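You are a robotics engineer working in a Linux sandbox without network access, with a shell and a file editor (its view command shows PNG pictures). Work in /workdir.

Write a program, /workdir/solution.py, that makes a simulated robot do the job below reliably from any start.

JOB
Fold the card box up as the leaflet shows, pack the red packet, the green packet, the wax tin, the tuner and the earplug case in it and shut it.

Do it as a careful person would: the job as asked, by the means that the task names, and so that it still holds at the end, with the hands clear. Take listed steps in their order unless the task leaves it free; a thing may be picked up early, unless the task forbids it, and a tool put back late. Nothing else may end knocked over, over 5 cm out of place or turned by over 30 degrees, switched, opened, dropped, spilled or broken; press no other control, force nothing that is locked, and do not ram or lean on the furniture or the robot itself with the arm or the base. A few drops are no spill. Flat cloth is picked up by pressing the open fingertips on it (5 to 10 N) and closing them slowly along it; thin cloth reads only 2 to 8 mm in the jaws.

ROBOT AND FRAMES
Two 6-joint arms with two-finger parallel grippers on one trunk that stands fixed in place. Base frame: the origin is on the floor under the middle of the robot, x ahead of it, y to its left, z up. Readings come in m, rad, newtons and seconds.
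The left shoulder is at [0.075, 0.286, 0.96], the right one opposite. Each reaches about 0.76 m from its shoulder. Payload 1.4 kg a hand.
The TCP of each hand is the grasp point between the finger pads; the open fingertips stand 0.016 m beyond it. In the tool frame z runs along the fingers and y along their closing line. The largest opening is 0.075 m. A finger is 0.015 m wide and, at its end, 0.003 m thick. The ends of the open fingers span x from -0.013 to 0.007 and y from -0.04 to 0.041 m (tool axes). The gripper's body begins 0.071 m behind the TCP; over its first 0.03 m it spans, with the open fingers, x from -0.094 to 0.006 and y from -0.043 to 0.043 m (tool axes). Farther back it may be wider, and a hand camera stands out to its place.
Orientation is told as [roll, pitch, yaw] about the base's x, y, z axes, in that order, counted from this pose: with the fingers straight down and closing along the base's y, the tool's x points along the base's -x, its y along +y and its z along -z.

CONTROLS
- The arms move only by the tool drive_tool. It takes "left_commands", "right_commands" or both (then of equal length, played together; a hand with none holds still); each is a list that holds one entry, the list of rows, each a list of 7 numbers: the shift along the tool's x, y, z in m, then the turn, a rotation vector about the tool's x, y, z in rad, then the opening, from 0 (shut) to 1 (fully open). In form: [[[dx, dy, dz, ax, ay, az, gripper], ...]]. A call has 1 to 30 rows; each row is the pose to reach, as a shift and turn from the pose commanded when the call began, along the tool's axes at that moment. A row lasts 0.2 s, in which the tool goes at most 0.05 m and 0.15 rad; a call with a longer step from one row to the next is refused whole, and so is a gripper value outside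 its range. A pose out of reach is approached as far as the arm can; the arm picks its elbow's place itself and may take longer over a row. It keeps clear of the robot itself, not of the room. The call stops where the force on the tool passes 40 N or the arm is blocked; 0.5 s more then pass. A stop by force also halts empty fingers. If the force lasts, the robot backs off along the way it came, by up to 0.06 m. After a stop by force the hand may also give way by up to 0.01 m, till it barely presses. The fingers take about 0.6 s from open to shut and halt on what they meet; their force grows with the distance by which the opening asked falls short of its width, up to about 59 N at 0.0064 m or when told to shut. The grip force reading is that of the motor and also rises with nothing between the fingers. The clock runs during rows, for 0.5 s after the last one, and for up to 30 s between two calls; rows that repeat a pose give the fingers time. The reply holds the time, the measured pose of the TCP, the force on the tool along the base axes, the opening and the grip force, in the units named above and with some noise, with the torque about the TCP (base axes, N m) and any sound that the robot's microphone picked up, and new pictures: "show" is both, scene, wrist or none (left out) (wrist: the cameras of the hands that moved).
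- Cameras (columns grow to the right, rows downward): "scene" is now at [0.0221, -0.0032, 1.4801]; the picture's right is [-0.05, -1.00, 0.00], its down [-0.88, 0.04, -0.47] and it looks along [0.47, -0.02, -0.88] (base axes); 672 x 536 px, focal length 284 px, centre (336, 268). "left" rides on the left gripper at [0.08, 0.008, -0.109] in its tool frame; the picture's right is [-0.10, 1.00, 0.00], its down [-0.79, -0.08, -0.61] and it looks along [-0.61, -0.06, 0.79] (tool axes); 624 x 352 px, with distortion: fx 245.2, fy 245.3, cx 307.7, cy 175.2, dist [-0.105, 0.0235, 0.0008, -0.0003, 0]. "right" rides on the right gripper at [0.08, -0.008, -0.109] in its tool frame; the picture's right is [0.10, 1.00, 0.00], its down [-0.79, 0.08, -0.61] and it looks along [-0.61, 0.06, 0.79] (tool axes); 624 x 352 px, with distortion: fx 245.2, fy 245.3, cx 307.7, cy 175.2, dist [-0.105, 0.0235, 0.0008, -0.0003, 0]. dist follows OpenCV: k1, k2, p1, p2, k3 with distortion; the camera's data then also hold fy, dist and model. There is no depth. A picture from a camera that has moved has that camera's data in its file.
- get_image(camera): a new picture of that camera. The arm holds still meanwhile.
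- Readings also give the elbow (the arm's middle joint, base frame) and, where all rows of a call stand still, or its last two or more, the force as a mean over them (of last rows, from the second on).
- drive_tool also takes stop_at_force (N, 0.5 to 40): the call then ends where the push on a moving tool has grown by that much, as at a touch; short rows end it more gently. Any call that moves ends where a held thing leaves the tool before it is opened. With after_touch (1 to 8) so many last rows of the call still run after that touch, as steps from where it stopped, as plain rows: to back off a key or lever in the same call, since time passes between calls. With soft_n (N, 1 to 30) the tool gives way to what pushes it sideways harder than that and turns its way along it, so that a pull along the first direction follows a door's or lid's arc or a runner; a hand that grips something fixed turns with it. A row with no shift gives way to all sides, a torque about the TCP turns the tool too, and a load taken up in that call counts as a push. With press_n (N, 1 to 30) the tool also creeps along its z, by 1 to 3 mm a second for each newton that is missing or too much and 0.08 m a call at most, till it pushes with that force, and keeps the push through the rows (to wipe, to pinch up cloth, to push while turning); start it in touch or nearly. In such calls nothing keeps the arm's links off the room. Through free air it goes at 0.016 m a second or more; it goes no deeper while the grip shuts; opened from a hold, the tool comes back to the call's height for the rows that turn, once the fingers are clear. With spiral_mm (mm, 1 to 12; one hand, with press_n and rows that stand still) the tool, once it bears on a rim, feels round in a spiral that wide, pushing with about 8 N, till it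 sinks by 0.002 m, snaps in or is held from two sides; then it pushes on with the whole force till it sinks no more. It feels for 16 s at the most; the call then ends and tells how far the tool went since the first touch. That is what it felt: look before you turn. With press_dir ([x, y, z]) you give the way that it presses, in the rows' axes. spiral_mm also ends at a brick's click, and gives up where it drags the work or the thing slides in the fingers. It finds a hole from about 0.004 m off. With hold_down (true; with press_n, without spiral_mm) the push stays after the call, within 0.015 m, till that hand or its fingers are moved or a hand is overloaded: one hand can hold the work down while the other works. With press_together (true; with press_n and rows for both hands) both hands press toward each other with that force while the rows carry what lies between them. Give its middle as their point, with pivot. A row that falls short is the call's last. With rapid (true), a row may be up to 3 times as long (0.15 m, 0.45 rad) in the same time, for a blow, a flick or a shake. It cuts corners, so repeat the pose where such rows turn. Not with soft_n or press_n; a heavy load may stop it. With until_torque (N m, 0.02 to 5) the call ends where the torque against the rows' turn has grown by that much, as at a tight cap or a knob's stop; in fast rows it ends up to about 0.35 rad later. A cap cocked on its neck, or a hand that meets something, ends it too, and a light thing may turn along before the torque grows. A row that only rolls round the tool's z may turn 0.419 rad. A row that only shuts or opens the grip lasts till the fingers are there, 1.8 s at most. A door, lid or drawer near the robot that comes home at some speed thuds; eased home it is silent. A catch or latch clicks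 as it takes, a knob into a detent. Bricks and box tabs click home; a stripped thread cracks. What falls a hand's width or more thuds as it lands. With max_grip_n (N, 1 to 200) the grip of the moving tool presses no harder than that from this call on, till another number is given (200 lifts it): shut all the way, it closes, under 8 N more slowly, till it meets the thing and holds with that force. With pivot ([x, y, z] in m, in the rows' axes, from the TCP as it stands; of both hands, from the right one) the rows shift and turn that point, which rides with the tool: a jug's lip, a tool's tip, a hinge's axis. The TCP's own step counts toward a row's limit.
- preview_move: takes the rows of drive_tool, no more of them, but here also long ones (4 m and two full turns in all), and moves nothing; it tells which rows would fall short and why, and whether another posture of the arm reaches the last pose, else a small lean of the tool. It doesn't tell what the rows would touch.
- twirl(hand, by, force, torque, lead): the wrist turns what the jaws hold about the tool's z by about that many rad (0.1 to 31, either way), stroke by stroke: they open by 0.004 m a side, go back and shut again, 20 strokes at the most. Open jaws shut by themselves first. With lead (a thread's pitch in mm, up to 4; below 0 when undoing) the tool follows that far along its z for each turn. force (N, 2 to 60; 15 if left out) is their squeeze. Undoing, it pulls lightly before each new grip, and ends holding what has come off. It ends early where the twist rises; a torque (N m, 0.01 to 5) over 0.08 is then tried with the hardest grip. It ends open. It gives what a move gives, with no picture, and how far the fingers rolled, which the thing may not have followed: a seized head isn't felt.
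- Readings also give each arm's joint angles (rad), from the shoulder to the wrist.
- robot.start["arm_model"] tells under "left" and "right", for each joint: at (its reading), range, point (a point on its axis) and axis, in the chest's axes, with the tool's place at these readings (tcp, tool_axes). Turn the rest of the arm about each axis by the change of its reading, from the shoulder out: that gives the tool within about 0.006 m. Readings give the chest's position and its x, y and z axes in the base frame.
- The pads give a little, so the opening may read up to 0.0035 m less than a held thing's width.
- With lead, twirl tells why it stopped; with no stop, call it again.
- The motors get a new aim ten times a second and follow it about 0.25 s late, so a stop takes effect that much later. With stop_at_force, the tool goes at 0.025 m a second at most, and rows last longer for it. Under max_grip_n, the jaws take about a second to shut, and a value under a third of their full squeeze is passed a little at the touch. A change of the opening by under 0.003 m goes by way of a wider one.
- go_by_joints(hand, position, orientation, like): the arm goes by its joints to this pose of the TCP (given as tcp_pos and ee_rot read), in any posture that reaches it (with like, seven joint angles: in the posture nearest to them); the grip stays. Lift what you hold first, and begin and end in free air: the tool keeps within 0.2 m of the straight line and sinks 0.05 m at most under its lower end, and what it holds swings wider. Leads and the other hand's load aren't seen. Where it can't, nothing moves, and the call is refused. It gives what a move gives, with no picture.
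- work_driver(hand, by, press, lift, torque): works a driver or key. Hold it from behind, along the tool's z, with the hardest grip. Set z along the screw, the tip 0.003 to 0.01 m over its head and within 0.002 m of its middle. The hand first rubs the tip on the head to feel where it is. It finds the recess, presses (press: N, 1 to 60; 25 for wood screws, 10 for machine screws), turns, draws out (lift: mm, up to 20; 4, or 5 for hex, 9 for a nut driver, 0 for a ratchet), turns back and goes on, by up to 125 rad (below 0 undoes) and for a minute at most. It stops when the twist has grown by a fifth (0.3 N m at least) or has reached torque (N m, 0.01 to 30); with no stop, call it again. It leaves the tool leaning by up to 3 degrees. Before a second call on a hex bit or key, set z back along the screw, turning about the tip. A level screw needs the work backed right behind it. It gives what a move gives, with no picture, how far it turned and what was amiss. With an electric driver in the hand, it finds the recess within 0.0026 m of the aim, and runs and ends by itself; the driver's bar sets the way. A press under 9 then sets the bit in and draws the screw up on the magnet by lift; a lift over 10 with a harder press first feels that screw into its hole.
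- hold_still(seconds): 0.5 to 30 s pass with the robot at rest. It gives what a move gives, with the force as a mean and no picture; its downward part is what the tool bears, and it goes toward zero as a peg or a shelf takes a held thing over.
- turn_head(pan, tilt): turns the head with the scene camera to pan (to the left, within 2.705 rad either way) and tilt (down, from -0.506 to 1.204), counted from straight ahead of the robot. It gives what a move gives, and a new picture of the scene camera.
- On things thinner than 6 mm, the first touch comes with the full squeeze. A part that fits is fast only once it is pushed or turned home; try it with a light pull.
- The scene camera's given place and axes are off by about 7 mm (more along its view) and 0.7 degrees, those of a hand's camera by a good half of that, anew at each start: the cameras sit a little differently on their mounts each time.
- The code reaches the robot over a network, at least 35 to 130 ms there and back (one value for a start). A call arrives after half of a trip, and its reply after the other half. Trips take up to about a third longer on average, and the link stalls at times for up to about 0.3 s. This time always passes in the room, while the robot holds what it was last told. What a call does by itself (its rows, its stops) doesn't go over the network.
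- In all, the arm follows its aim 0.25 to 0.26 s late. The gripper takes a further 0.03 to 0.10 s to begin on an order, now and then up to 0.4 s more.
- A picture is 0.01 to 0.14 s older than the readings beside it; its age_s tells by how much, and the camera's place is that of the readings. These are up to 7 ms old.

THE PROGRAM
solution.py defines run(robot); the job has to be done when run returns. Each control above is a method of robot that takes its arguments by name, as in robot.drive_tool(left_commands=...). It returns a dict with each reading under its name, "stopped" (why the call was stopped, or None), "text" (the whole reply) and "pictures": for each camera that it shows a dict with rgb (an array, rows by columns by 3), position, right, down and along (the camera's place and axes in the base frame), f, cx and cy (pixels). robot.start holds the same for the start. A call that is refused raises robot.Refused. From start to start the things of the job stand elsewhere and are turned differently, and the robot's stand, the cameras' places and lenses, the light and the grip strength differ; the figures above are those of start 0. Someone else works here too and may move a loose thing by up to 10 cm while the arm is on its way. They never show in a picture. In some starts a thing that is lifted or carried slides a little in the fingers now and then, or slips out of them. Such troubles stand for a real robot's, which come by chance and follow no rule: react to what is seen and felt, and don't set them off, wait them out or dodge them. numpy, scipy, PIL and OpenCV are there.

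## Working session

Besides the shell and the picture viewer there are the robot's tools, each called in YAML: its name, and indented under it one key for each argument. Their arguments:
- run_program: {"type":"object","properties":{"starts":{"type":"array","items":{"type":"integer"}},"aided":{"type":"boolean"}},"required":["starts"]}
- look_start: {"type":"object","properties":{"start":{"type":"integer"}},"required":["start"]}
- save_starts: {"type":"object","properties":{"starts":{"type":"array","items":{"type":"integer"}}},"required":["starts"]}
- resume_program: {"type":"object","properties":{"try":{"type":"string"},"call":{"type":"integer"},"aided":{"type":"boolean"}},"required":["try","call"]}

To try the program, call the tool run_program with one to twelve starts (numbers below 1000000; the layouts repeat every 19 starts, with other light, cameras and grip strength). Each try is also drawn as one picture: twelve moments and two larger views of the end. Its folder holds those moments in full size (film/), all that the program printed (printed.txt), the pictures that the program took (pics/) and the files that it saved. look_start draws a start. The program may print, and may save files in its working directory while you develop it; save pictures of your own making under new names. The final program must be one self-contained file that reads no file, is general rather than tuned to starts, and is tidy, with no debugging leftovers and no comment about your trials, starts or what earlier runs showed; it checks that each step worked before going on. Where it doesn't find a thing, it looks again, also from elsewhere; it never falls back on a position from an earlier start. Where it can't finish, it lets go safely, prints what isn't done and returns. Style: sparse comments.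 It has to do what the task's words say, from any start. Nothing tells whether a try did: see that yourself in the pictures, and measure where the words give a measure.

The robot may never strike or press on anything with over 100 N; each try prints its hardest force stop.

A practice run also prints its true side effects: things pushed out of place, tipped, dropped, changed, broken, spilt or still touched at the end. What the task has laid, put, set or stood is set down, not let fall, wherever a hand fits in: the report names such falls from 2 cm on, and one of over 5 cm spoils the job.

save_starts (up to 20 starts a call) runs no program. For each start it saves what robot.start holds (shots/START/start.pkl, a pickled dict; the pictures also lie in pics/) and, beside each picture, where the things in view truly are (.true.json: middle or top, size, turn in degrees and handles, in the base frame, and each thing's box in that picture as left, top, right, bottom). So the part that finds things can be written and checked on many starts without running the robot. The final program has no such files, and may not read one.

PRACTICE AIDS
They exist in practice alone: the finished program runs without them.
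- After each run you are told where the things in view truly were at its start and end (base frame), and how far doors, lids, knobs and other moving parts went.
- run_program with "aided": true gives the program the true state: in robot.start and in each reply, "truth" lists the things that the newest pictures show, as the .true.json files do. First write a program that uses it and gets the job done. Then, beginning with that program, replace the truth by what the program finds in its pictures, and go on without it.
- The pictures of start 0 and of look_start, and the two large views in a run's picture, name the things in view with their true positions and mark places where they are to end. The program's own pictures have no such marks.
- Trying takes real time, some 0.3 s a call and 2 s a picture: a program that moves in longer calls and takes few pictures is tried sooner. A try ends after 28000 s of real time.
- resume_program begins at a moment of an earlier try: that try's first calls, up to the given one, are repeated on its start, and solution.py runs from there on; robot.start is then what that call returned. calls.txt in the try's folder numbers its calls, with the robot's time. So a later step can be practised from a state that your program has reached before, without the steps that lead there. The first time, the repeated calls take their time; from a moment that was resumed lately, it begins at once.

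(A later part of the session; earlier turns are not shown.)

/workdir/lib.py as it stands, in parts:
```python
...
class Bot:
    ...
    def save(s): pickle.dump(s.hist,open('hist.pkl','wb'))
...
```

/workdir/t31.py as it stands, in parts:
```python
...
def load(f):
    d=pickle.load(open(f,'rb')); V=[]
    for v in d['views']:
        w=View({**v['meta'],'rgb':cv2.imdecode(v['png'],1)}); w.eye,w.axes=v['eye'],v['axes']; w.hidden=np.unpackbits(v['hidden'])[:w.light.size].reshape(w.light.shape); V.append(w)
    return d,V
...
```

run_program:
  starts: [300,301,302,303,304,305,306,307,308,309]

```text
start 300: the program ran to its end; ended at 1515 s after 614 calls; force stops 0; side effects: none; picture: runs/102_start300/film.png
truly, at the start (base frame, m): card box middle [0.49, 0.204, 0.721], turned -14.0 degrees; red packet middle [0.369, -0.111, 0.734], turned 41.0 degrees; card box inside top [0.491, 0.205, 0.723], turned -14.0 degrees; green packet middle [0.436, -0.053, 0.734], turned 41.0 degrees; wax tin middle [0.413, -0.165, 0.734], turned 41.0 degrees; tuner middle [0.481, -0.107, 0.734], turned 41.0 degrees; earplug case middle [0.491, -0.187, 0.734], turned 41.0 degrees; goods tray middle [0.447, -0.136, 0.726], turned 41.0 degrees; card box left front ear middle [0.356, 0.138, 0.721], turned to -0.0 degrees (shut 90.0, open 0.0); card box inner wall middle [0.454, 0.063, 0.721], turned to 0.0 degrees (shut 90.0, open 0.0); card box left side middle [0.38, 0.232, 0.721], turned to 0.0 degrees (shut 90.0, open 0.0); card box wall top middle [0.46, 0.087, 0.721], turned to -0.0 degrees (shut 90.0, open 0.0); card box front wall middle [0.467, 0.112, 0.721], turned to -0.0 degrees (shut 90.0, open 0.0); card box left back ear middle [0.403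, 0.323, 0.721], turned to 0.0 degrees (shut 90.0, open 0.0); card box right front ear middle [0.576, 0.081, 0.721], turned to -0.0 degrees (shut 90.0, open 0.0); red patch plug middle [0.716, -0.16, 0.732], turned -90.0 degrees
truly, at the end (base frame, m): card box middle [0.323, 0.12, 0.721], turned 0.0 degrees; card box inside top [0.323, 0.122, 0.723], turned 0.0 degrees; goods tray middle [0.447, -0.136, 0.726], turned 41.0 degrees; card box wall top middle [0.323, 0.052, 0.766], turned to 91.4 degrees (shut 90.0, open 0.0); card box front wall middle [0.323, 0.048, 0.744], turned to 89.4 degrees (shut 90.0, open 0.0); card box inner wall middle [0.323, 0.055, 0.744], turned to 87.7 degrees (shut 90.0, open 0.0); card box lid flap middle [0.323, 0.06, 0.744], turned to 85.1 degrees (shut 90.0, open 0.0); card box back wall middle [0.323, 0.193, 0.744], turned to 87.3 degrees (shut 90.0, open 0.0); card box lid middle [0.323, 0.127, 0.764], turned to 94.5 degrees (shut 90.0, open 0.0); card box left side middle [0.231, 0.12, 0.744], turned to 89.5 degrees (shut 90.0, open 0.0); card box left lid wing middle [0.236, 0.125, 0.747], turned to 89.2 degrees (shut 90.0, open 0.0); card box right side middle [0.415, 0.12, 0.744], turned to 89.5 degrees (shut 90.0, open 0.0); orange t-shirt middle [0.648, 0.672, 0.755], its own corners (two of the hem, then the upper outer ends) [[0.653, 0.752, 0.722], [0.671, 0.677, 0.721], [0.55, 0.655, 0.721], [0.721, 0.732, 0.723]], the middle of its top edge [0.596, 0.58, 0.722], 17% lying open
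truly, parts that move: card box left front ear turns from 90 (shut) to 0 (open) degrees: -0 at the start, -5.7 to 126.8 on the way, 89.6 at the end; card box inner wall turns from 90 (shut) to 0 (open) degrees: 0 at the start, 0 to 110.6 on the way, 87.7 at the end; card box left side turns from 90 (shut) to 0 (open) degrees: 0 at the start, 0 to 138.5 on the way, 89.5 at the end; card box wall top turns from 90 (shut) to 0 (open) degrees: -0 at the start, -0 to 115.8 on the way, 91.4 at the end; card box front wall turns from 90 (shut) to 0 (open) degrees: -0 at the start, -0.2 to 93.6 on the way, 89.4 at the end; card box left back ear turns from 90 (shut) to 0 (open) degrees: 0 at the start, -5.9 to 164.2 on the way, 89.4 at the end; card box right front ear turns from 90 (shut) to 0 (open) degrees: -0 at the start, -6.2 to 125.3 on the way, 89.6 at the end; card box back wall turns from 90 (shut) to 0 (open) degrees: -0 at the start, -1.8 to 90.6 on the way, 87.3 at the end
The box is folded, packed and shut.

start 301: the program ran to its end; ended at 1784 s after 727 calls; force stops 1, the hardest at 40 N; side effects: none; picture: runs/102_start301/film.png
truly, at the start (base frame, m): card box middle [0.463, 0.27, 0.721], turned 9.0 degrees; red packet middle [0.438, -0.123, 0.734], turned 15.0 degrees; card box inside top [0.463, 0.272, 0.723], turned 9.0 degrees; green packet middle [0.524, -0.101, 0.734], turned 15.0 degrees; wax tin middle [0.453, -0.192, 0.734], turned 15.0 degrees; tuner middle [0.54, -0.169, 0.734], turned 15.0 degrees; earplug case middle [0.514, -0.246, 0.734], turned 15.0 degrees; card box left front ear middle [0.365, 0.157, 0.721], turned to -0.0 degrees (shut 90.0, open 0.0); card box left side middle [0.35, 0.252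, 0.721], turned to 0.0 degrees (shut 90.0, open 0.0); card box inner wall middle [0.485, 0.126, 0.721], turned to 0.0 degrees (shut 90.0, open 0.0); card box wall top middle [0.481, 0.151, 0.721], turned to -0.0 degrees (shut 90.0, open 0.0); card box front wall middle [0.477, 0.177, 0.721], turned to -0.0 degrees (shut 90.0, open 0.0); card box left back ear middle [0.336, 0.345, 0.721], turned to 0.0 degrees (shut 90.0, open 0.0); card box back wall middle [0.448, 0.363, 0.721], turned to -0.0 degrees (shut 90.0, open 0.0); card box right front ear middle [0.59, 0.192, 0.721], turned to -0.0 degrees (shut 90.0, open 0.0); card box right side middle [0.576, 0.287, 0.721], turned to 0.0 degrees (shut 90.0, open 0.0)
truly, at the end (base frame, m): card box middle [0.308, 0.127, 0.721], turned 0.0 degrees; card box inside top [0.308, 0.129, 0.723], turned 0.0 degrees; card box back wall middle [0.308, 0.2, 0.744], turned to 87.4 degrees (shut 90.0, open 0.0); card box wall top middle [0.308, 0.059, 0.767], turned to 90.3 degrees (shut 90.0, open 0.0); card box front wall middle [0.308, 0.055, 0.744], turned to 89.3 degrees (shut 90.0, open 0.0); card box inner wall middle [0.308, 0.063, 0.744], turned to 88.8 degrees (shut 90.0, open 0.0); card box lid flap middle [0.308, 0.067, 0.743], turned to 84.7 degrees (shut 90.0, open 0.0); goods tray middle [0.497, -0.18, 0.726], turned 15.0 degrees; card box lid middle [0.308, 0.134, 0.764], turned to 94.9 degrees (shut 90.0, open 0.0); card box left lid wing middle [0.221, 0.132, 0.747], turned to 89.5 degrees (shut 90.0, open 0.0); card box left side middle [0.216, 0.127, 0.744], turned to 89.7 degrees (shut 90.0, open 0.0); card box right side middle [0.399, 0.127, 0.744], turned to 89.7 degrees (shut 90.0, open 0.0)
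truly, parts that move: card box left front ear turns from 90 (shut) to 0 (open) degrees: -0 at the start, -6.1 to 119.8 on the way, 89.6 at the end; card box left side turns from 90 (shut) to 0 (open) degrees: 0 at the start, -0.1 to 138.7 on the way, 89.7 at the end; card box inner wall turns from 90 (shut) to 0 (open) degrees: 0 at the start, -1.1 to 110.3 on the way, 88.8 at the end; card box wall top turns from 90 (shut) to 0 (open) degrees: -0 at the start, -0 to 107.4 on the way, 90.3 at the end; card box front wall turns from 90 (shut) to 0 (open) degrees: -0 at the start, -0.5 to 94 on the way, 89.3 at the end; card box left back ear turns from 90 (shut) to 0 (open) degrees: 0 at the start, -6.3 to 156.5 on the way, 89.8 at the end; card box back wall turns from 90 (shut) to 0 (open) degrees: -0 at the start, -1.4 to 90.7 on the way, 87.4 at the end; card box right front ear turns from 90 (shut) to 0 (open) degrees: -0 at the start, -6.7 to 120.5 on the way, 89.6 at the end
The box is folded, packed and shut.

start 302: the program ran to its end; ended at 1667 s after 663 calls; force stops 0; side effects: none; picture: runs/102_start302/film.png
truly, at the start (base frame, m): card box middle [0.404, 0.243, 0.721], turned 14.0 degrees; red packet middle [0.384, -0.209, 0.734], turned 3.0 degrees; card box inside top [0.404, 0.244, 0.723], turned 14.0 degrees; green packet middle [0.473, -0.204, 0.734], turned 3.0 degrees; wax tin middle [0.386, -0.279, 0.734], turned 3.0 degrees; tuner middle [0.476, -0.274, 0.734], turned 3.0 degrees; earplug case middle [0.435, -0.344, 0.734], turned 3.0 degrees; card box left front ear middle [0.317, 0.122, 0.721], turned to -0.0 degrees (shut 90.0, open 0.0); card box left side middle [0.293, 0.215, 0.721], turned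 to 0.0 degrees (shut 90.0, open 0.0); card box inner wall middle [0.439, 0.101, 0.721], turned to 0.0 degrees (shut 90.0, open 0.0); card box wall top middle [0.433, 0.126, 0.721], turned to -0.0 degrees (shut 90.0, open 0.0); goods tray middle [0.431, -0.276, 0.726], turned 3.0 degrees; card box front wall middle [0.427, 0.151, 0.721], turned to -0.0 degrees (shut 90.0, open 0.0); card box left back ear middle [0.271, 0.306, 0.721], turned to 0.0 degrees (shut 90.0, open 0.0); card box right front ear middle [0.538, 0.176, 0.721], turned to -0.0 degrees (shut 90.0, open 0.0); card box back wall middle [0.382, 0.334, 0.721], turned to -0.0 degrees (shut 90.0, open 0.0)
truly, at the end (base frame, m): card box inside top [0.322, 0.132, 0.723], turned -4.0 degrees; card box wall top middle [0.317, 0.062, 0.766], turned to 92.4 degrees (shut 90.0, open 0.0); card box front wall middle [0.317, 0.059, 0.744], turned to 89.4 degrees (shut 90.0, open 0.0); card box inner wall middle [0.317, 0.066, 0.744], turned to 86.7 degrees (shut 90.0, open 0.0); card box back wall middle [0.326, 0.203, 0.744], turned to 87.3 degrees (shut 90.0, open 0.0); goods tray middle [0.431, -0.276, 0.726], turned 3.0 degrees; card box lid flap middle [0.317, 0.071, 0.744], turned to 85.1 degrees (shut 90.0, open 0.0); card box lid middle [0.322, 0.138, 0.764], turned to 94.4 degrees (shut 90.0, open 0.0); card box left lid wing middle [0.235, 0.141, 0.747], turned to 89.3 degrees (shut 90.0, open 0.0); card box left side middle [0.23, 0.137, 0.744], turned to 89.5 degrees (shut 90.0, open 0.0); card box right side middle [0.413, 0.124, 0.744], turned to 89.5 degrees (shut 90.0, open 0.0); orange t-shirt middle [0.648, 0.572, 0.755], its own corners (two of the hem, then the upper outer ends) [[0.653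, 0.652, 0.722], [0.671, 0.577, 0.721], [0.55, 0.555, 0.721], [0.721, 0.632, 0.723]], the middle of its top edge [0.596, 0.48, 0.722], 17% lying open
truly, parts that move: card box left front ear turns from 90 (shut) to 0 (open) degrees: -0 at the start, -6.4 to 124.3 on the way, 89.6 at the end; card box left side turns from 90 (shut) to 0 (open) degrees: 0 at the start, 0 to 138.9 on the way, 89.5 at the end; card box inner wall turns from 90 (shut) to 0 (open) degrees: 0 at the start, 0 to 110.6 on the way, 86.7 at the end; card box wall top turns from 90 (shut) to 0 (open) degrees: -0 at the start, -0 to 114.8 on the way, 92.4 at the end; card box front wall turns from 90 (shut) to 0 (open) degrees: -0 at the start, -0.2 to 94.1 on the way, 89.4 at the end; card box left back ear turns from 90 (shut) to 0 (open) degrees: 0 at the start, -6.6 to 168 on the way, 89.4 at the end; card box right front ear turns from 90 (shut) to 0 (open) degrees: -0 at the start, -5.3 to 120.5 on the way, 89.6 at the end; card box back wall turns from 90 (shut) to 0 (open) degrees: -0 at the start, -1.9 to 90.6 on the way, 87.3 at the end
The box is folded, packed and shut.

start 303: the program ran to its end; ended at 1569 s after 621 calls; force stops 0; side effects: none; picture: runs/102_start303/film.png
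truly, at the start (base frame, m): card box middle [0.392, 0.095, 0.721], turned -110.0 degrees; red packet middle [0.432, -0.2, 0.734], turned -105.0 degrees; card box inside top [0.394, 0.094, 0.723], turned -110.0 degrees; green packet middle [0.409, -0.286, 0.734], turned -105.0 degrees; wax tin middle [0.365, -0.18, 0.734], turned -105.0 degrees; tuner middle [0.342, -0.267, 0.734], turned -105.0 degrees; earplug case middle [0.288, -0.206, 0.734], turned -105.0 degrees; card box right front ear middle [0.263, 0.02, 0.721], turned to -0.0 degrees (shut 90.0, open 0.0); goods tray middle [0.353, -0.223, 0.726], turned -105.0 degrees; card box wall top middle [0.279, 0.136, 0.721], turned to -0.0 degrees (shut 90.0, open 0.0); card box front wall middle [0.304, 0.127, 0.721], turned to -0.0 degrees (shut 90.0, open 0.0); card box inner wall middle [0.256, 0.144, 0.721], turned to 0.0 degrees (shut 90.0, open 0.0); card box right side middle [0.354, -0.013, 0.721], turned to 0.0 degrees (shut 90.0, open 0.0); card box left front ear middle [0.34, 0.235, 0.721], turned to -0.0 degrees (shut 90.0, open 0.0); card box right back ear middle [0.442, -0.044, 0.721], turned to 0.0 degrees (shut 90.0, open 0.0); card box back wall middle [0.481, 0.063, 0.721], turned to -0.0 degrees (shut 90.0, open 0.0)
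truly, at the end (base frame, m): card box inside top [0.323, 0.132, 0.723], turned 0.0 degrees; goods tray middle [0.353, -0.223, 0.726], turned -105.0 degrees; card box back wall middle [0.324, 0.203, 0.744], turned to 87.3 degrees (shut 90.0, open 0.0); card box wall top middle [0.323, 0.062, 0.766], turned to 91.2 degrees (shut 90.0, open 0.0); card box front wall middle [0.323, 0.059, 0.744], turned to 89.3 degrees (shut 90.0, open 0.0); card box inner wall middle [0.323, 0.066, 0.744], turned to 87.9 degrees (shut 90.0, open 0.0); card box lid flap middle [0.323, 0.071, 0.745], turned to 85.5 degrees (shut 90.0, open 0.0); card box lid middle [0.323, 0.138, 0.765], turned to 94.1 degrees (shut 90.0, open 0.0); card box left lid wing middle [0.236, 0.136, 0.748], turned to 88.6 degrees (shut 90.0, open 0.0); card box left side middle [0.231, 0.131, 0.744], turned to 89.4 degrees (shut 90.0, open 0.0); card box right side middle [0.415, 0.13, 0.744], turned to 89.4 degrees (shut 90.0, open 0.0); orange t-shirt middle [0.648, 0.472, 0.755], its own corners (two of the hem, then the upper outer ends) [[0.653, 0.553, 0.722], [0.671, 0.477, 0.721], [0.549, 0.455, 0.721], [0.721, 0.533, 0.723]], the middle of its top edge [0.595, 0.38, 0.722], 17% lying open
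truly, parts that move: card box right front ear turns from 90 (shut) to 0 (open) degrees: -0 at the start, -6.7 to 118.7 on the way, 89.6 at the end; card box wall top turns from 90 (shut) to 0 (open) degrees: -0 at the start, -0 to 114 on the way, 91.2 at the end; card box front wall turns from 90 (shut) to 0 (open) degrees: -0 at the start, -0.2 to 93.8 on the way, 89.3 at the end; card box inner wall turns from 90 (shut) to 0 (open) degrees: 0 at the start, 0 to 111.1 on the way, 87.9 at the end; card box right side turns from 90 (shut) to 0 (open) degrees: 0 at the start, 0 to 139.1 on the way, 89.4 at the end; card box left front ear turns from 90 (shut) to 0 (open) degrees: -0 at the start, -4.7 to 126.6 on the way, 89.6 at the end; card box right back ear turns from 90 (shut) to 0 (open) degrees: 0 at the start, -6.8 to 150.6 on the way, 89.4 at the end; card box back wall turns from 90 (shut) to 0 (open) degrees: -0 at the start, -1.9 to 90.6 on the way, 87.3 at the end
The box is folded, packed and shut.

start 304: the program ran to its end; ended at 1536 s after 631 calls; force stops 0; side effects: none; picture: runs/102_start304/film.png
truly, at the start (base frame, m): card box middle [0.404, 0.181, 0.721], turned -97.0 degrees; red packet middle [0.529, -0.194, 0.734], turned 172.0 degrees; card box inside top [0.406, 0.18, 0.723], turned -97.0 degrees; green packet middle [0.441, -0.182, 0.734], turned 172.0 degrees; wax tin middle [0.54, -0.125, 0.734], turned 172.0 degrees; tuner middle [0.451, -0.113, 0.734], turned 172.0 degrees; earplug case middle [0.505, -0.052, 0.734], turned 172.0 degrees; card box right side middle [0.39, 0.067, 0.721], turned to 0.0 degrees (shut 90.0, open 0.0); card box front wall middle [0.311, 0.192, 0.721], turned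 to -0.0 degrees (shut 90.0, open 0.0); card box right front ear middle [0.294, 0.079, 0.721], turned to -0.0 degrees (shut 90.0, open 0.0); card box wall top middle [0.285, 0.195, 0.721], turned to -0.0 degrees (shut 90.0, open 0.0); card box inner wall middle [0.26, 0.198, 0.721], turned to 0.0 degrees (shut 90.0, open 0.0); card box back wall middle [0.498, 0.169, 0.721], turned to -0.0 degrees (shut 90.0, open 0.0); card box right back ear middle [0.483, 0.056, 0.721], turned to 0.0 degrees (shut 90.0, open 0.0); card box left side middle [0.418, 0.294, 0.721], turned to 0.0 degrees (shut 90.0, open 0.0); card box left front ear middle [0.322, 0.306, 0.721], turned to -0.0 degrees (shut 90.0, open 0.0)
truly, at the end (base frame, m): card box middle [0.336, 0.126, 0.721], turned 0.0 degrees; card box inside top [0.336, 0.128, 0.723], turned 0.0 degrees; card box wall top middle [0.335, 0.058, 0.767], turned to 89.0 degrees (shut 90.0, open 0.0); card box back wall middle [0.336, 0.199, 0.744], turned to 87.3 degrees (shut 90.0, open 0.0); card box front wall middle [0.335, 0.054, 0.744], turned to 89.3 degrees (shut 90.0, open 0.0); card box inner wall middle [0.335, 0.061, 0.745], turned to 90.1 degrees (shut 90.0, open 0.0); card box lid flap middle [0.335, 0.066, 0.746], turned to 85.8 degrees (shut 90.0, open 0.0); goods tray middle [0.496, -0.119, 0.726], turned 172.0 degrees; card box lid middle [0.336, 0.133, 0.765], turned to 93.8 degrees (shut 90.0, open 0.0); card box left side middle [0.244, 0.127, 0.744], turned to 89.4 degrees (shut 90.0, open 0.0); card box left lid wing middle [0.248, 0.132, 0.748], turned to 89.7 degrees (shut 90.0, open 0.0); card box right side middle [0.427, 0.125, 0.744], turned to 89.4 degrees (shut 90.0, open 0.0)
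truly, parts that move: card box right side turns from 90 (shut) to 0 (open) degrees: 0 at the start, 0 to 138.5 on the way, 89.4 at the end; card box front wall turns from 90 (shut) to 0 (open) degrees: -0 at the start, -0.2 to 93.7 on the way, 89.3 at the end; card box right front ear turns from 90 (shut) to 0 (open) degrees: -0 at the start, -5.7 to 124.3 on the way, 89.6 at the end; card box wall top turns from 90 (shut) to 0 (open) degrees: -0 at the start, -0 to 104.9 on the way, 89 at the end; card box inner wall turns from 90 (shut) to 0 (open) degrees: 0 at the start, 0 to 110.5 on the way, 90.1 at the end; card box back wall turns from 90 (shut) to 0 (open) degrees: -0 at the start, -1.4 to 90.6 on the way, 87.3 at the end; card box right back ear turns from 90 (shut) to 0 (open) degrees: 0 at the start, -5.9 to 147.1 on the way, 89.4 at the end; card box left side turns from 90 (shut) to 0 (open) degrees: 0 at the start, 0 to 138.8 on the way, 89.4 at the end
packing the wax tin: it is not between the fingers
The box is folded, packed and shut.

start 305: the program ran to its end; ended at 1663 s after 639 calls; force stops 0; side effects: none; picture: runs/102_start305/film.png
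truly, at the start (base frame, m): card box middle [0.341, 0.06, 0.721], turned -71.0 degrees; red packet middle [0.331, -0.21, 0.734], turned 15.0 degrees; card box inside top [0.343, 0.061, 0.723], turned -71.0 degrees; green packet middle [0.417, -0.188, 0.734], turned 15.0 degrees; wax tin middle [0.347, -0.278, 0.734], turned 15.0 degrees; tuner middle [0.434, -0.256, 0.734], turned 15.0 degrees; earplug case middle [0.407, -0.333, 0.734], turned 15.0 degrees; card box front wall middle [0.252, 0.03, 0.721], turned to -0.0 degrees (shut 90.0, open 0.0); card box wall top middle [0.228, 0.021, 0.721], turned to -0.0 degrees (shut 90.0, open 0.0); card box inner wall middle [0.204, 0.013, 0.721], turned to 0.0 degrees (shut 90.0, open 0.0); card box right front ear middle [0.287, -0.079, 0.721], turned to -0.0 degrees (shut 90.0, open 0.0); card box left front ear middle [0.213, 0.137, 0.721], turned to -0.0 degrees (shut 90.0, open 0.0); card box right side middle [0.378, -0.048, 0.721], turned to 0.0 degrees (shut 90.0, open 0.0); card box left side middle [0.305, 0.168, 0.721], turned to 0.0 degrees (shut 90.0, open 0.0); goods tray middle [0.39, -0.267, 0.726], turned 15.0 degrees; card box back wall middle [0.431, 0.091, 0.721], turned to -0.0 degrees (shut 90.0, open 0.0)
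truly, at the end (base frame, m): card box middle [0.327, 0.126, 0.721], turned -1.0 degrees; card box inside top [0.327, 0.128, 0.723], turned -1.0 degrees; goods tray middle [0.39, -0.267, 0.726], turned 15.0 degrees; card box wall top middle [0.326, 0.058, 0.766], turned to 91.4 degrees (shut 90.0, open 0.0); card box front wall middle [0.326, 0.054, 0.744], turned to 89.4 degrees (shut 90.0, open 0.0); card box inner wall middle [0.326, 0.062, 0.744], turned to 87.7 degrees (shut 90.0, open 0.0); card box lid flap middle [0.326, 0.066, 0.744], turned to 85.0 degrees (shut 90.0, open 0.0); card box back wall middle [0.329, 0.199, 0.744], turned to 87.3 degrees (shut 90.0, open 0.0); card box lid middle [0.328, 0.133, 0.764], turned to 94.6 degrees (shut 90.0, open 0.0); card box left side middle [0.236, 0.129, 0.744], turned to 89.6 degrees (shut 90.0, open 0.0); card box left lid wing middle [0.24, 0.133, 0.747], turned to 89.6 degrees (shut 90.0, open 0.0); card box right side middle [0.419, 0.124, 0.744], turned to 89.6 degrees (shut 90.0, open 0.0); orange t-shirt middle [0.648, 0.572, 0.755], its own corners (two of the hem, then the upper outer ends) [[0.653, 0.653, 0.722], [0.671, 0.577, 0.721], [0.55, 0.556, 0.721], [0.721, 0.633, 0.723]], the middle of its top edge [0.595, 0.48, 0.722], 17% lying open
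truly, parts that move: card box front wall turns from 90 (shut) to 0 (open) degrees: -0 at the start, -0.2 to 94.1 on the way, 89.4 at the end; card box wall top turns from 90 (shut) to 0 (open) degrees: -0 at the start, -0 to 115.9 on the way, 91.4 at the end; card box inner wall turns from 90 (shut) to 0 (open) degrees: 0 at the start, 0 to 110.7 on the way, 87.7 at the end; card box right front ear turns from 90 (shut) to 0 (open) degrees: -0 at the start, -5.8 to 118.1 on the way, 89.6 at the end; card box left front ear turns from 90 (shut) to 0 (open) degrees: -0 at the start, -5.9 to 127.9 on the way, 89.6 at the end; card box right side turns from 90 (shut) to 0 (open) degrees: 0 at the start, 0 to 138.6 on the way, 89.6 at the end; card box left side turns from 90 (shut) to 0 (open) degrees: 0 at the start, 0 to 138.6 on the way, 89.6 at the end; card box back wall turns from 90 (shut) to 0 (open) degrees: -0 at the start, -1.5 to 90.7 on the way, 87.3 at the end
The box is folded, packed and shut.

start 306: the program ran to its end; ended at 1582 s after 636 calls; force stops 0; side effects: none; picture: runs/102_start306/film.png
truly, at the start (base frame, m): card box middle [0.442, 0.12, 0.721], turned -112.0 degrees; red packet middle [0.474, -0.256, 0.734], turned 98.0 degrees; card box inside top [0.444, 0.119, 0.723], turned -112.0 degrees; green packet middle [0.461, -0.168, 0.734], turned 98.0 degrees; wax tin middle [0.544, -0.248, 0.734], turned 98.0 degrees; tuner middle [0.53, -0.159, 0.734], turned 98.0 degrees; earplug case middle [0.604, -0.193, 0.734], turned 98.0 degrees; card box right front ear middle [0.311, 0.049, 0.721], turned to -0.0 degrees (shut 90.0, open 0.0); card box right side middle [0.401, 0.014, 0.721], turned to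 0.0 degrees (shut 90.0, open 0.0); card box front wall middle [0.355, 0.154, 0.721], turned to -0.0 degrees (shut 90.0, open 0.0); card box wall top middle [0.331, 0.164, 0.721], turned to -0.0 degrees (shut 90.0, open 0.0); card box inner wall middle [0.307, 0.173, 0.721], turned to 0.0 degrees (shut 90.0, open 0.0); card box right back ear middle [0.488, -0.02, 0.721], turned to 0.0 degrees (shut 90.0, open 0.0); card box back wall middle [0.53, 0.085, 0.721], turned to -0.0 degrees (shut 90.0, open 0.0); card box left front ear middle [0.394, 0.261, 0.721], turned to -0.0 degrees (shut 90.0, open 0.0); card box left side middle [0.484, 0.226, 0.721], turned to 0.0 degrees (shut 90.0, open 0.0)
truly, at the end (base frame, m): card box middle [0.304, 0.13, 0.721], turned -3.0 degrees; card box inside top [0.304, 0.132, 0.723], turned -3.0 degrees; card box wall top middle [0.301, 0.062, 0.766], turned to 92.2 degrees (shut 90.0, open 0.0); card box front wall middle [0.3, 0.059, 0.744], turned to 89.4 degrees (shut 90.0, open 0.0); card box back wall middle [0.308, 0.203, 0.744], turned to 87.4 degrees (shut 90.0, open 0.0); card box inner wall middle [0.301, 0.066, 0.744], turned to 86.9 degrees (shut 90.0, open 0.0); card box lid flap middle [0.301, 0.07, 0.743], turned to 84.5 degrees (shut 90.0, open 0.0); card box lid middle [0.304, 0.138, 0.764], turned to 95.1 degrees (shut 90.0, open 0.0); goods tray middle [0.538, -0.206, 0.726], turned 97.0 degrees; card box left side middle [0.212, 0.135, 0.744], turned to 89.7 degrees (shut 90.0, open 0.0); card box left lid wing middle [0.217, 0.14, 0.747], turned to 88.9 degrees (shut 90.0, open 0.0); card box right side middle [0.395, 0.126, 0.744], turned to 89.7 degrees (shut 90.0, open 0.0)
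truly, parts that move: card box right front ear turns from 90 (shut) to 0 (open) degrees: -0 at the start, -6.1 to 127.7 on the way, 89.6 at the end; card box right side turns from 90 (shut) to 0 (open) degrees: 0 at the start, -0.1 to 138.7 on the way, 89.7 at the end; card box front wall turns from 90 (shut) to 0 (open) degrees: -0 at the start, -0.2 to 93.7 on the way, 89.4 at the end; card box wall top turns from 90 (shut) to 0 (open) degrees: -0 at the start, -0 to 116.3 on the way, 92.2 at the end; card box inner wall turns from 90 (shut) to 0 (open) degrees: 0 at the start, 0 to 110.3 on the way, 86.9 at the end; card box right back ear turns from 90 (shut) to 0 (open) degrees: 0 at the start, -6.3 to 153.1 on the way, 89.4 at the end; card box back wall turns from 90 (shut) to 0 (open) degrees: -0 at the start, -2 to 90.7 on the way, 87.4 at the end; card box left front ear turns from 90 (shut) to 0 (open) degrees: -0 at the start, -6.6 to 129.7 on the way, 89.6 at the end
The box is folded, packed and shut.

start 307: the program ran to its end; ended at 1499 s after 604 calls; force stops 0; side effects: none; picture: runs/102_start307/film.png
truly, at the start (base frame, m): card box middle [0.402, 0.137, 0.721], turned -92.0 degrees; red packet middle [0.425, -0.271, 0.734], turned 124.0 degrees; card box inside top [0.404, 0.137, 0.723], turned -92.0 degrees; green packet middle [0.376, -0.197, 0.734], turned 124.0 degrees; wax tin middle [0.485, -0.234, 0.734], turned 124.0 degrees; tuner middle [0.434, -0.159, 0.734], turned 124.0 degrees; earplug case middle [0.516, -0.158, 0.734], turned 124.0 degrees; card box right front ear middle [0.303, 0.025, 0.721], turned to -0.0 degrees (shut 90.0, open 0.0); card box inner wall middle [0.257, 0.14, 0.721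], turned to 0.0 degrees (shut 90.0, open 0.0); card box wall top middle [0.282, 0.14, 0.721], turned to -0.0 degrees (shut 90.0, open 0.0); card box front wall middle [0.308, 0.139, 0.721], turned to -0.0 degrees (shut 90.0, open 0.0); card box right side middle [0.399, 0.022, 0.721], turned to 0.0 degrees (shut 90.0, open 0.0); goods tray middle [0.459, -0.196, 0.726], turned 124.0 degrees; card box left front ear middle [0.309, 0.253, 0.721], turned to -0.0 degrees (shut 90.0, open 0.0); card box right back ear middle [0.493, 0.02, 0.721], turned to 0.0 degrees (shut 90.0, open 0.0); card box left side middle [0.405, 0.251, 0.721], turned to 0.0 degrees (shut 90.0, open 0.0)
truly, at the end (base frame, m): card box inside top [0.327, 0.129, 0.723], turned -3.0 degrees; goods tray middle [0.459, -0.196, 0.726], turned 124.0 degrees; card box back wall middle [0.331, 0.2, 0.744], turned to 87.4 degrees (shut 90.0, open 0.0); card box wall top middle [0.323, 0.059, 0.766], turned to 90.8 degrees (shut 90.0, open 0.0); card box front wall middle [0.323, 0.056, 0.744], turned to 89.4 degrees (shut 90.0, open 0.0); card box inner wall middle [0.323, 0.063, 0.744], turned to 88.3 degrees (shut 90.0, open 0.0); card box lid flap middle [0.323, 0.067, 0.743], turned to 84.7 degrees (shut 90.0, open 0.0); card box lid middle [0.327, 0.134, 0.764], turned to 94.9 degrees (shut 90.0, open 0.0); card box left lid wing middle [0.24, 0.137, 0.747], turned to 89.5 degrees (shut 90.0, open 0.0); card box left side middle [0.235, 0.133, 0.744], turned to 89.7 degrees (shut 90.0, open 0.0); card box right side middle [0.418, 0.122, 0.744], turned to 89.7 degrees (shut 90.0, open 0.0)
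truly, parts that move: card box right front ear turns from 90 (shut) to 0 (open) degrees: -0 at the start, -5.6 to 131 on the way, 89.6 at the end; card box inner wall turns from 90 (shut) to 0 (open) degrees: 0 at the start, 0 to 110.9 on the way, 88.3 at the end; card box wall top turns from 90 (shut) to 0 (open) degrees: -0 at the start, -0 to 117.3 on the way, 90.8 at the end; card box front wall turns from 90 (shut) to 0 (open) degrees: -0 at the start, -0.2 to 93.3 on the way, 89.4 at the end; card box right side turns from 90 (shut) to 0 (open) degrees: 0 at the start, 0 to 138.4 on the way, 89.7 at the end; card box left front ear turns from 90 (shut) to 0 (open) degrees: -0 at the start, -5.8 to 131.6 on the way, 89.6 at the end; card box right back ear turns from 90 (shut) to 0 (open) degrees: 0 at the start, -5.8 to 144 on the way, 89.4 at the end; card box left side turns from 90 (shut) to 0 (open) degrees: 0 at the start, 0 to 138.6 on the way, 89.7 at the end
The box is folded, packed and shut.

start 308: the program ran to its end; ended at 1627 s after 660 calls; force stops 1, the hardest at 40 N; side effects: none; picture: runs/102_start308/film.png
truly, at the start (base frame, m): card box middle [0.444, 0.169, 0.721], turned -102.0 degrees; red packet middle [0.593, -0.152, 0.734], turned -20.0 degrees; card box inside top [0.446, 0.168, 0.723], turned -102.0 degrees; green packet middle [0.677, -0.182, 0.734], turned -20.0 degrees; wax tin middle [0.568, -0.217, 0.734], turned -20.0 degrees; tuner middle [0.652, -0.247, 0.734], turned -20.0 degrees; earplug case middle [0.587, -0.296, 0.734], turned -20.0 degrees; card box right front ear middle [0.326, 0.077, 0.721], turned to -0.0 degrees (shut 90.0, open 0.0); card box wall top middle [0.326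, 0.193, 0.721], turned to -0.0 degrees (shut 90.0, open 0.0); card box front wall middle [0.352, 0.188, 0.721], turned to -0.0 degrees (shut 90.0, open 0.0); card box inner wall middle [0.302, 0.198, 0.721], turned to 0.0 degrees (shut 90.0, open 0.0); card box right side middle [0.421, 0.057, 0.721], turned to 0.0 degrees (shut 90.0, open 0.0); card box right back ear middle [0.513, 0.038, 0.721], turned to 0.0 degrees (shut 90.0, open 0.0); card box left front ear middle [0.372, 0.3, 0.721], turned to -0.0 degrees (shut 90.0, open 0.0); card box back wall middle [0.536, 0.15, 0.721], turned to -0.0 degrees (shut 90.0, open 0.0); card box left side middle [0.467, 0.28, 0.721], turned to 0.0 degrees (shut 90.0, open 0.0)
truly, at the end (base frame, m): card box middle [0.33, 0.128, 0.721], turned -1.0 degrees; card box inside top [0.33, 0.13, 0.723], turned -1.0 degrees; card box wall top middle [0.329, 0.06, 0.766], turned to 90.9 degrees (shut 90.0, open 0.0); card box back wall middle [0.331, 0.201, 0.744], turned to 87.3 degrees (shut 90.0, open 0.0); card box front wall middle [0.329, 0.056, 0.744], turned to 89.3 degrees (shut 90.0, open 0.0); card box inner wall middle [0.329, 0.064, 0.744], turned to 88.2 degrees (shut 90.0, open 0.0); card box lid flap middle [0.329, 0.068, 0.744], turned to 85.1 degrees (shut 90.0, open 0.0); card box lid middle [0.33, 0.135, 0.764], turned to 94.5 degrees (shut 90.0, open 0.0); card box left lid wing middle [0.243, 0.134, 0.747], turned to 89.6 degrees (shut 90.0, open 0.0); card box left side middle [0.238, 0.13, 0.744], turned to 89.6 degrees (shut 90.0, open 0.0); card box right side middle [0.422, 0.127, 0.744], turned to 89.6 degrees (shut 90.0, open 0.0); goods tray middle [0.61, -0.232, 0.726], turned -20.0 degrees
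truly, parts that move: card box right front ear turns from 90 (shut) to 0 (open) degrees: -0 at the start, -5.8 to 123 on the way, 89.6 at the end; card box wall top turns from 90 (shut) to 0 (open) degrees: -0 at the start, -0 to 122.2 on the way, 90.9 at the end; card box front wall turns from 90 (shut) to 0 (open) degrees: -0 at the start, -0.2 to 94.2 on the way, 89.3 at the end; card box inner wall turns from 90 (shut) to 0 (open) degrees: 0 at the start, 0 to 109.8 on the way, 88.2 at the end; card box right side turns from 90 (shut) to 0 (open) degrees: 0 at the start, -0.1 to 138.5 on the way, 89.6 at the end; card box right back ear turns from 90 (shut) to 0 (open) degrees: 0 at the start, -6 to 149 on the way, 89.4 at the end; card box left front ear turns from 90 (shut) to 0 (open) degrees: -0 at the start, -5 to 132.3 on the way, 89.6 at the end; card box back wall turns from 90 (shut) to 0 (open) degrees: -0 at the start, -1.4 to 90.6 on the way, 87.3 at the end
locking the front wall: stopped in row 2 (left hand): the force on the tool passed its limit at 40 N (the readings are from after the stop); the commanded pose is now the measured one
The box is folded, packed and shut.

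start 309: the program ran to its end; ended at 1488 s after 594 calls; force stops 0; side effects: none; picture: runs/102_start309/film.png
truly, at the start (base frame, m): card box middle [0.406, 0.172, 0.721], turned -83.0 degrees; red packet middle [0.496, -0.045, 0.734], turned -81.0 degrees; card box inside top [0.408, 0.172, 0.723], turned -83.0 degrees; green packet middle [0.511, -0.133, 0.734], turned -81.0 degrees; wax tin middle [0.427, -0.055, 0.734], turned -81.0 degrees; tuner middle [0.441, -0.144, 0.734], turned -81.0 degrees; earplug case middle [0.367, -0.11, 0.734], turned -81.0 degrees; goods tray middle [0.434, -0.099, 0.726], turned -81.0 degrees; card box front wall middle [0.312, 0.161, 0.721], turned to -0.0 degrees (shut 90.0, open 0.0); card box wall top middle [0.287, 0.158, 0.721], turned to -0.0 degrees (shut 90.0, open 0.0); card box inner wall middle [0.261, 0.155, 0.721], turned to 0.0 degrees (shut 90.0, open 0.0); card box right front ear middle [0.324, 0.048, 0.721], turned to -0.0 degrees (shut 90.0, open 0.0); card box right side middle [0.42, 0.059, 0.721], turned to 0.0 degrees (shut 90.0, open 0.0); card box left front ear middle [0.296, 0.274, 0.721], turned to -0.0 degrees (shut 90.0, open 0.0); card box left side middle [0.392, 0.286, 0.721], turned to 0.0 degrees (shut 90.0, open 0.0); card box back wall middle [0.5, 0.183, 0.721], turned to -0.0 degrees (shut 90.0, open 0.0)
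truly, at the end (base frame, m): card box inside top [0.341, 0.127, 0.723], turned -2.0 degrees; goods tray middle [0.434, -0.099, 0.726], turned -81.0 degrees; card box wall top middle [0.339, 0.056, 0.767], turned to 89.7 degrees (shut 90.0, open 0.0); card box back wall middle [0.343, 0.198, 0.744], turned to 87.3 degrees (shut 90.0, open 0.0); card box front wall middle [0.339, 0.053, 0.744], turned to 89.3 degrees (shut 90.0, open 0.0); card box inner wall middle [0.339, 0.06, 0.744], turned to 89.4 degrees (shut 90.0, open 0.0); card box lid flap middle [0.339, 0.065, 0.744], turned to 84.9 degrees (shut 90.0, open 0.0); card box lid middle [0.341, 0.132, 0.764], turned to 94.7 degrees (shut 90.0, open 0.0); card box left lid wing middle [0.254, 0.132, 0.747], turned to 89.5 degrees (shut 90.0, open 0.0); card box left side middle [0.249, 0.127, 0.744], turned to 89.5 degrees (shut 90.0, open 0.0); card box right side middle [0.433, 0.122, 0.744], turned to 89.5 degrees (shut 90.0, open 0.0)
truly, parts that move: card box front wall turns from 90 (shut) to 0 (open) degrees: -0 at the start, -0.2 to 93.1 on the way, 89.3 at the end; card box wall top turns from 90 (shut) to 0 (open) degrees: -0 at the start, -0 to 110.3 on the way, 89.7 at the end; card box inner wall turns from 90 (shut) to 0 (open) degrees: 0 at the start, 0 to 110.5 on the way, 89.4 at the end; card box right front ear turns from 90 (shut) to 0 (open) degrees: -0 at the start, -5.9 to 126 on the way, 89.6 at the end; card box right side turns from 90 (shut) to 0 (open) degrees: 0 at the start, 0 to 138.6 on the way, 89.5 at the end; card box left front ear turns from 90 (shut) to 0 (open) degrees: -0 at the start, -5.3 to 129 on the way, 89.6 at the end; card box left side turns from 90 (shut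) to 0 (open) degrees: 0 at the start, 0 to 138.3 on the way, 89.5 at the end; card box back wall turns from 90 (shut) to 0 (open) degrees: -0 at the start, -1.4 to 90.6 on the way, 87.3 at the end
The box is folded, packed and shut.
```

```bash
cd /workdir && ls runs/102_start300 runs/102_start300/film && ls runs/102_start300/pics | tail -14; cat mont.py; grep -n "force on the tool\|stopped" runs/102_start301/calls.txt | head; tail -5 runs/102_start301/calls.txt | cut -c1-200
```

```text
runs/102_start300:
calls.txt
film
film.png
pics
printed.txt
solution.py

runs/102_start300/film:
00_0s.png
01_83s.png
02_218s.png
03_462s.png
04_618s.png
05_808s.png
06_972s.png
07_1112s.png
08_1252s.png
09_1329s.png
10_1409s.png
11_1515s.png
626_scene.json
626_scene.png
627_right.json
627_right.png
628_left.json
628_left.png
630_scene.json
630_scene.png
649_scene.json
649_scene.png
650_right.json
650_right.png
651_left.json
651_left.png
import sys,glob
from PIL import Image, ImageDraw
def mont(files,out,cols=2,scale=1.0,rot=True,crop=None):
    ims=[]
    for f in files:
        im=Image.open(f).convert('RGB')
        if crop and 'scene' in f or crop and 'film' in f: im=im.crop(crop)
        if rot and ('left' in f or 'right' in f): im=im.rotate(180)
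        im=im.resize((int(im.width*scale),int(im.height*scale)),Image.LANCZOS)
        ImageDraw.Draw(im).text((3,3),f.split('/')[-1],fill=(255,255,0))
        ims.append(im)
    W=max(i.width for i in ims);H=max(i.height for i in ims)
    m=Image.new('RGB',(W*cols,H*((len(ims)+cols-1)//cols)))
    for i,im in enumerate(ims): m.paste(im,((i%cols)*W,(i//cols)*H))
    m.save(out)
if __name__=='__main__':
    mont(sys.argv[3:],'/workdir/view/m.png',int(sys.argv[1]),float(sys.argv[2]))
723 1779.6 s drive_tool
724 1783.8 s drive_tool
725 1783.9 s get_image
726 1784.0 s get_image
727 1784.1 s get_image
```

View /workdir/runs/102_start301/film.png

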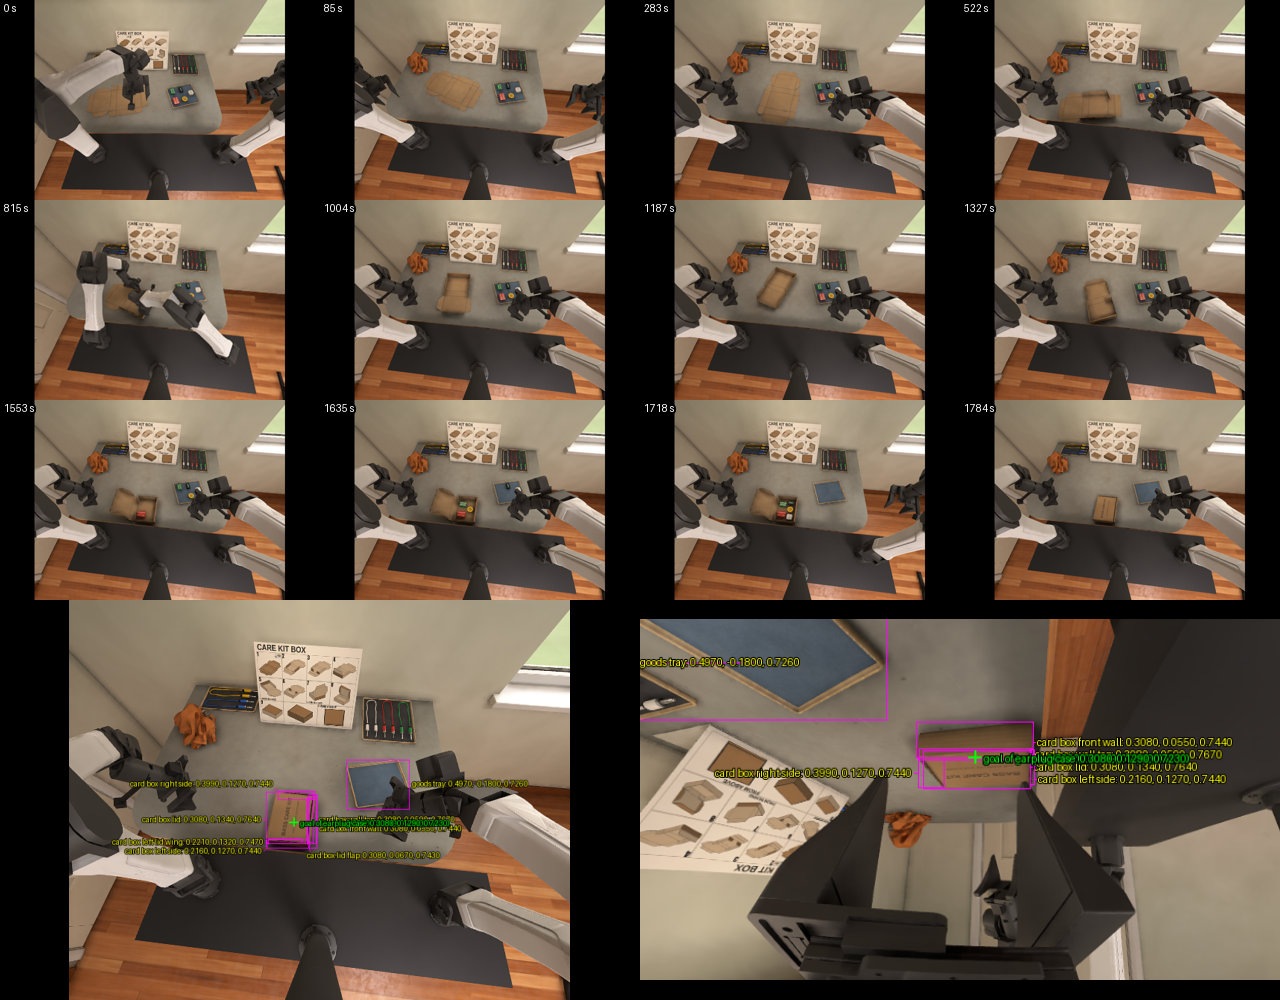

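```bash
cd /workdir && cat > ends.py <<'E'
import sys,glob,json,numpy as np
from PIL import Image,ImageDraw
runs=sorted(glob.glob(f'runs/{sys.argv[1]}_start*'))
def crop(f,p,r,size=250):
    j=json.load(open(f[:-3]+'json')); d=np.array(p)-j['position']
    z=d@j['along']; fx=j.get('f',j.get('fx'))
    u=j['cx']+fx*(d@j['right'])/z; v=j['cy']+fx*(d@j['down'])/z
    return Image.open(f).convert('RGB').crop((int(u-r),int(v-r),int(u+r),int(v+r))).resize((size,size),Image.LANCZOS)
m=Image.new('RGB',(1500,250*((len(runs)+1)//2)))
for i,d in enumerate(runs):
    key=lambda f:int(f.split('/')[-1].split('_')[0])
    sc=sorted(glob.glob(d+'/pics/*_scene.png'),key=key); rt=sorted(glob.glob(d+'/pics/*_right.png'),key=key)
    p=(.325,.13,.745)
    for k,im in enumerate((crop(sc[-2],p,50),crop(sc[-1],p,50),crop(rt[-1],p,85).rotate(180))):
        ImageDraw.Draw(im).text((3,3),d.split('start')[-1],fill=(255,255,0))
        m.paste(im,((i%2)*750+k*250,(i//2)*250))
m.save('view/ends.png')
E
python ends.py 102; cat runs/102_start300/pics/649_scene.json | head -c 400
```

```text
{"position": [0.0204, 0.0067, 1.4788], "right": [0.1, -0.995, 0.0], "down": [-0.8871, -0.0892, -0.4529], "along": [0.4507, 0.0453, -0.8915], "f": 259.4, "cx": 336.0, "cy": 268.0, "age_s": 0.042}
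```

View /workdir/view/ends.png

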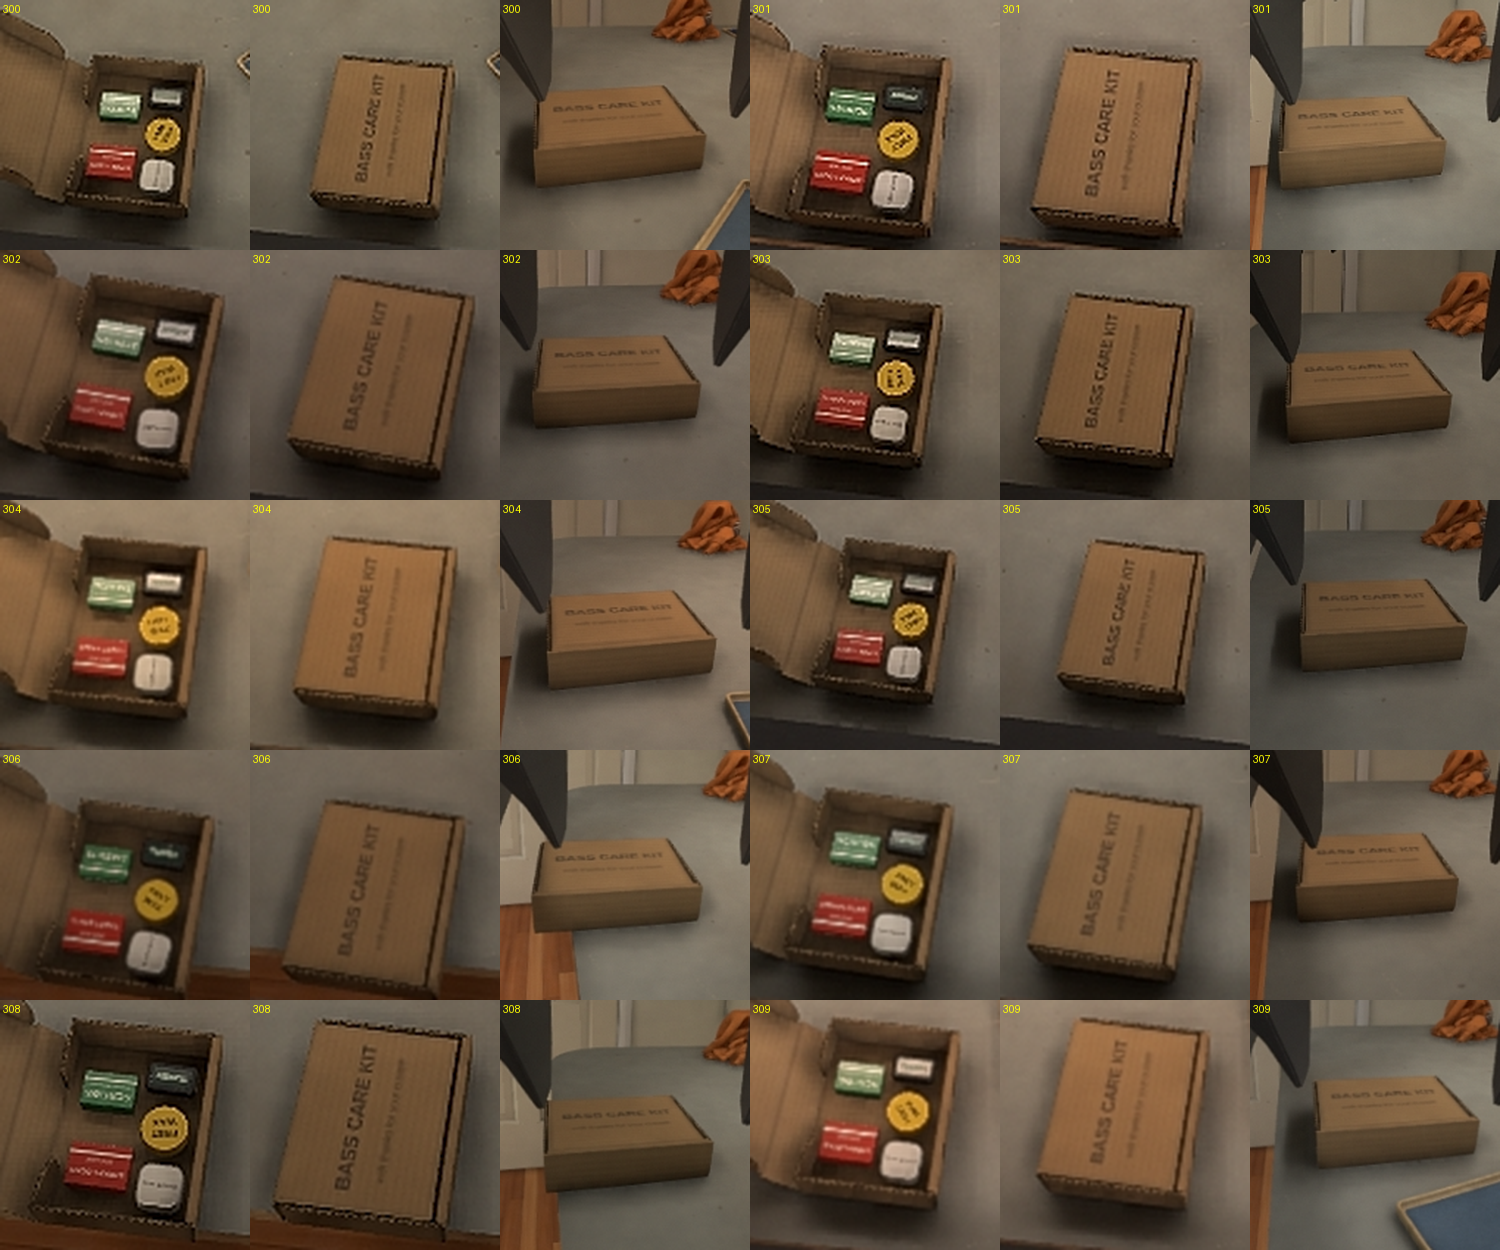

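```bash
cd /workdir; ls view | head -60
```

```text
blank.png
ends.png
m.png
m1.png
m2.png
```

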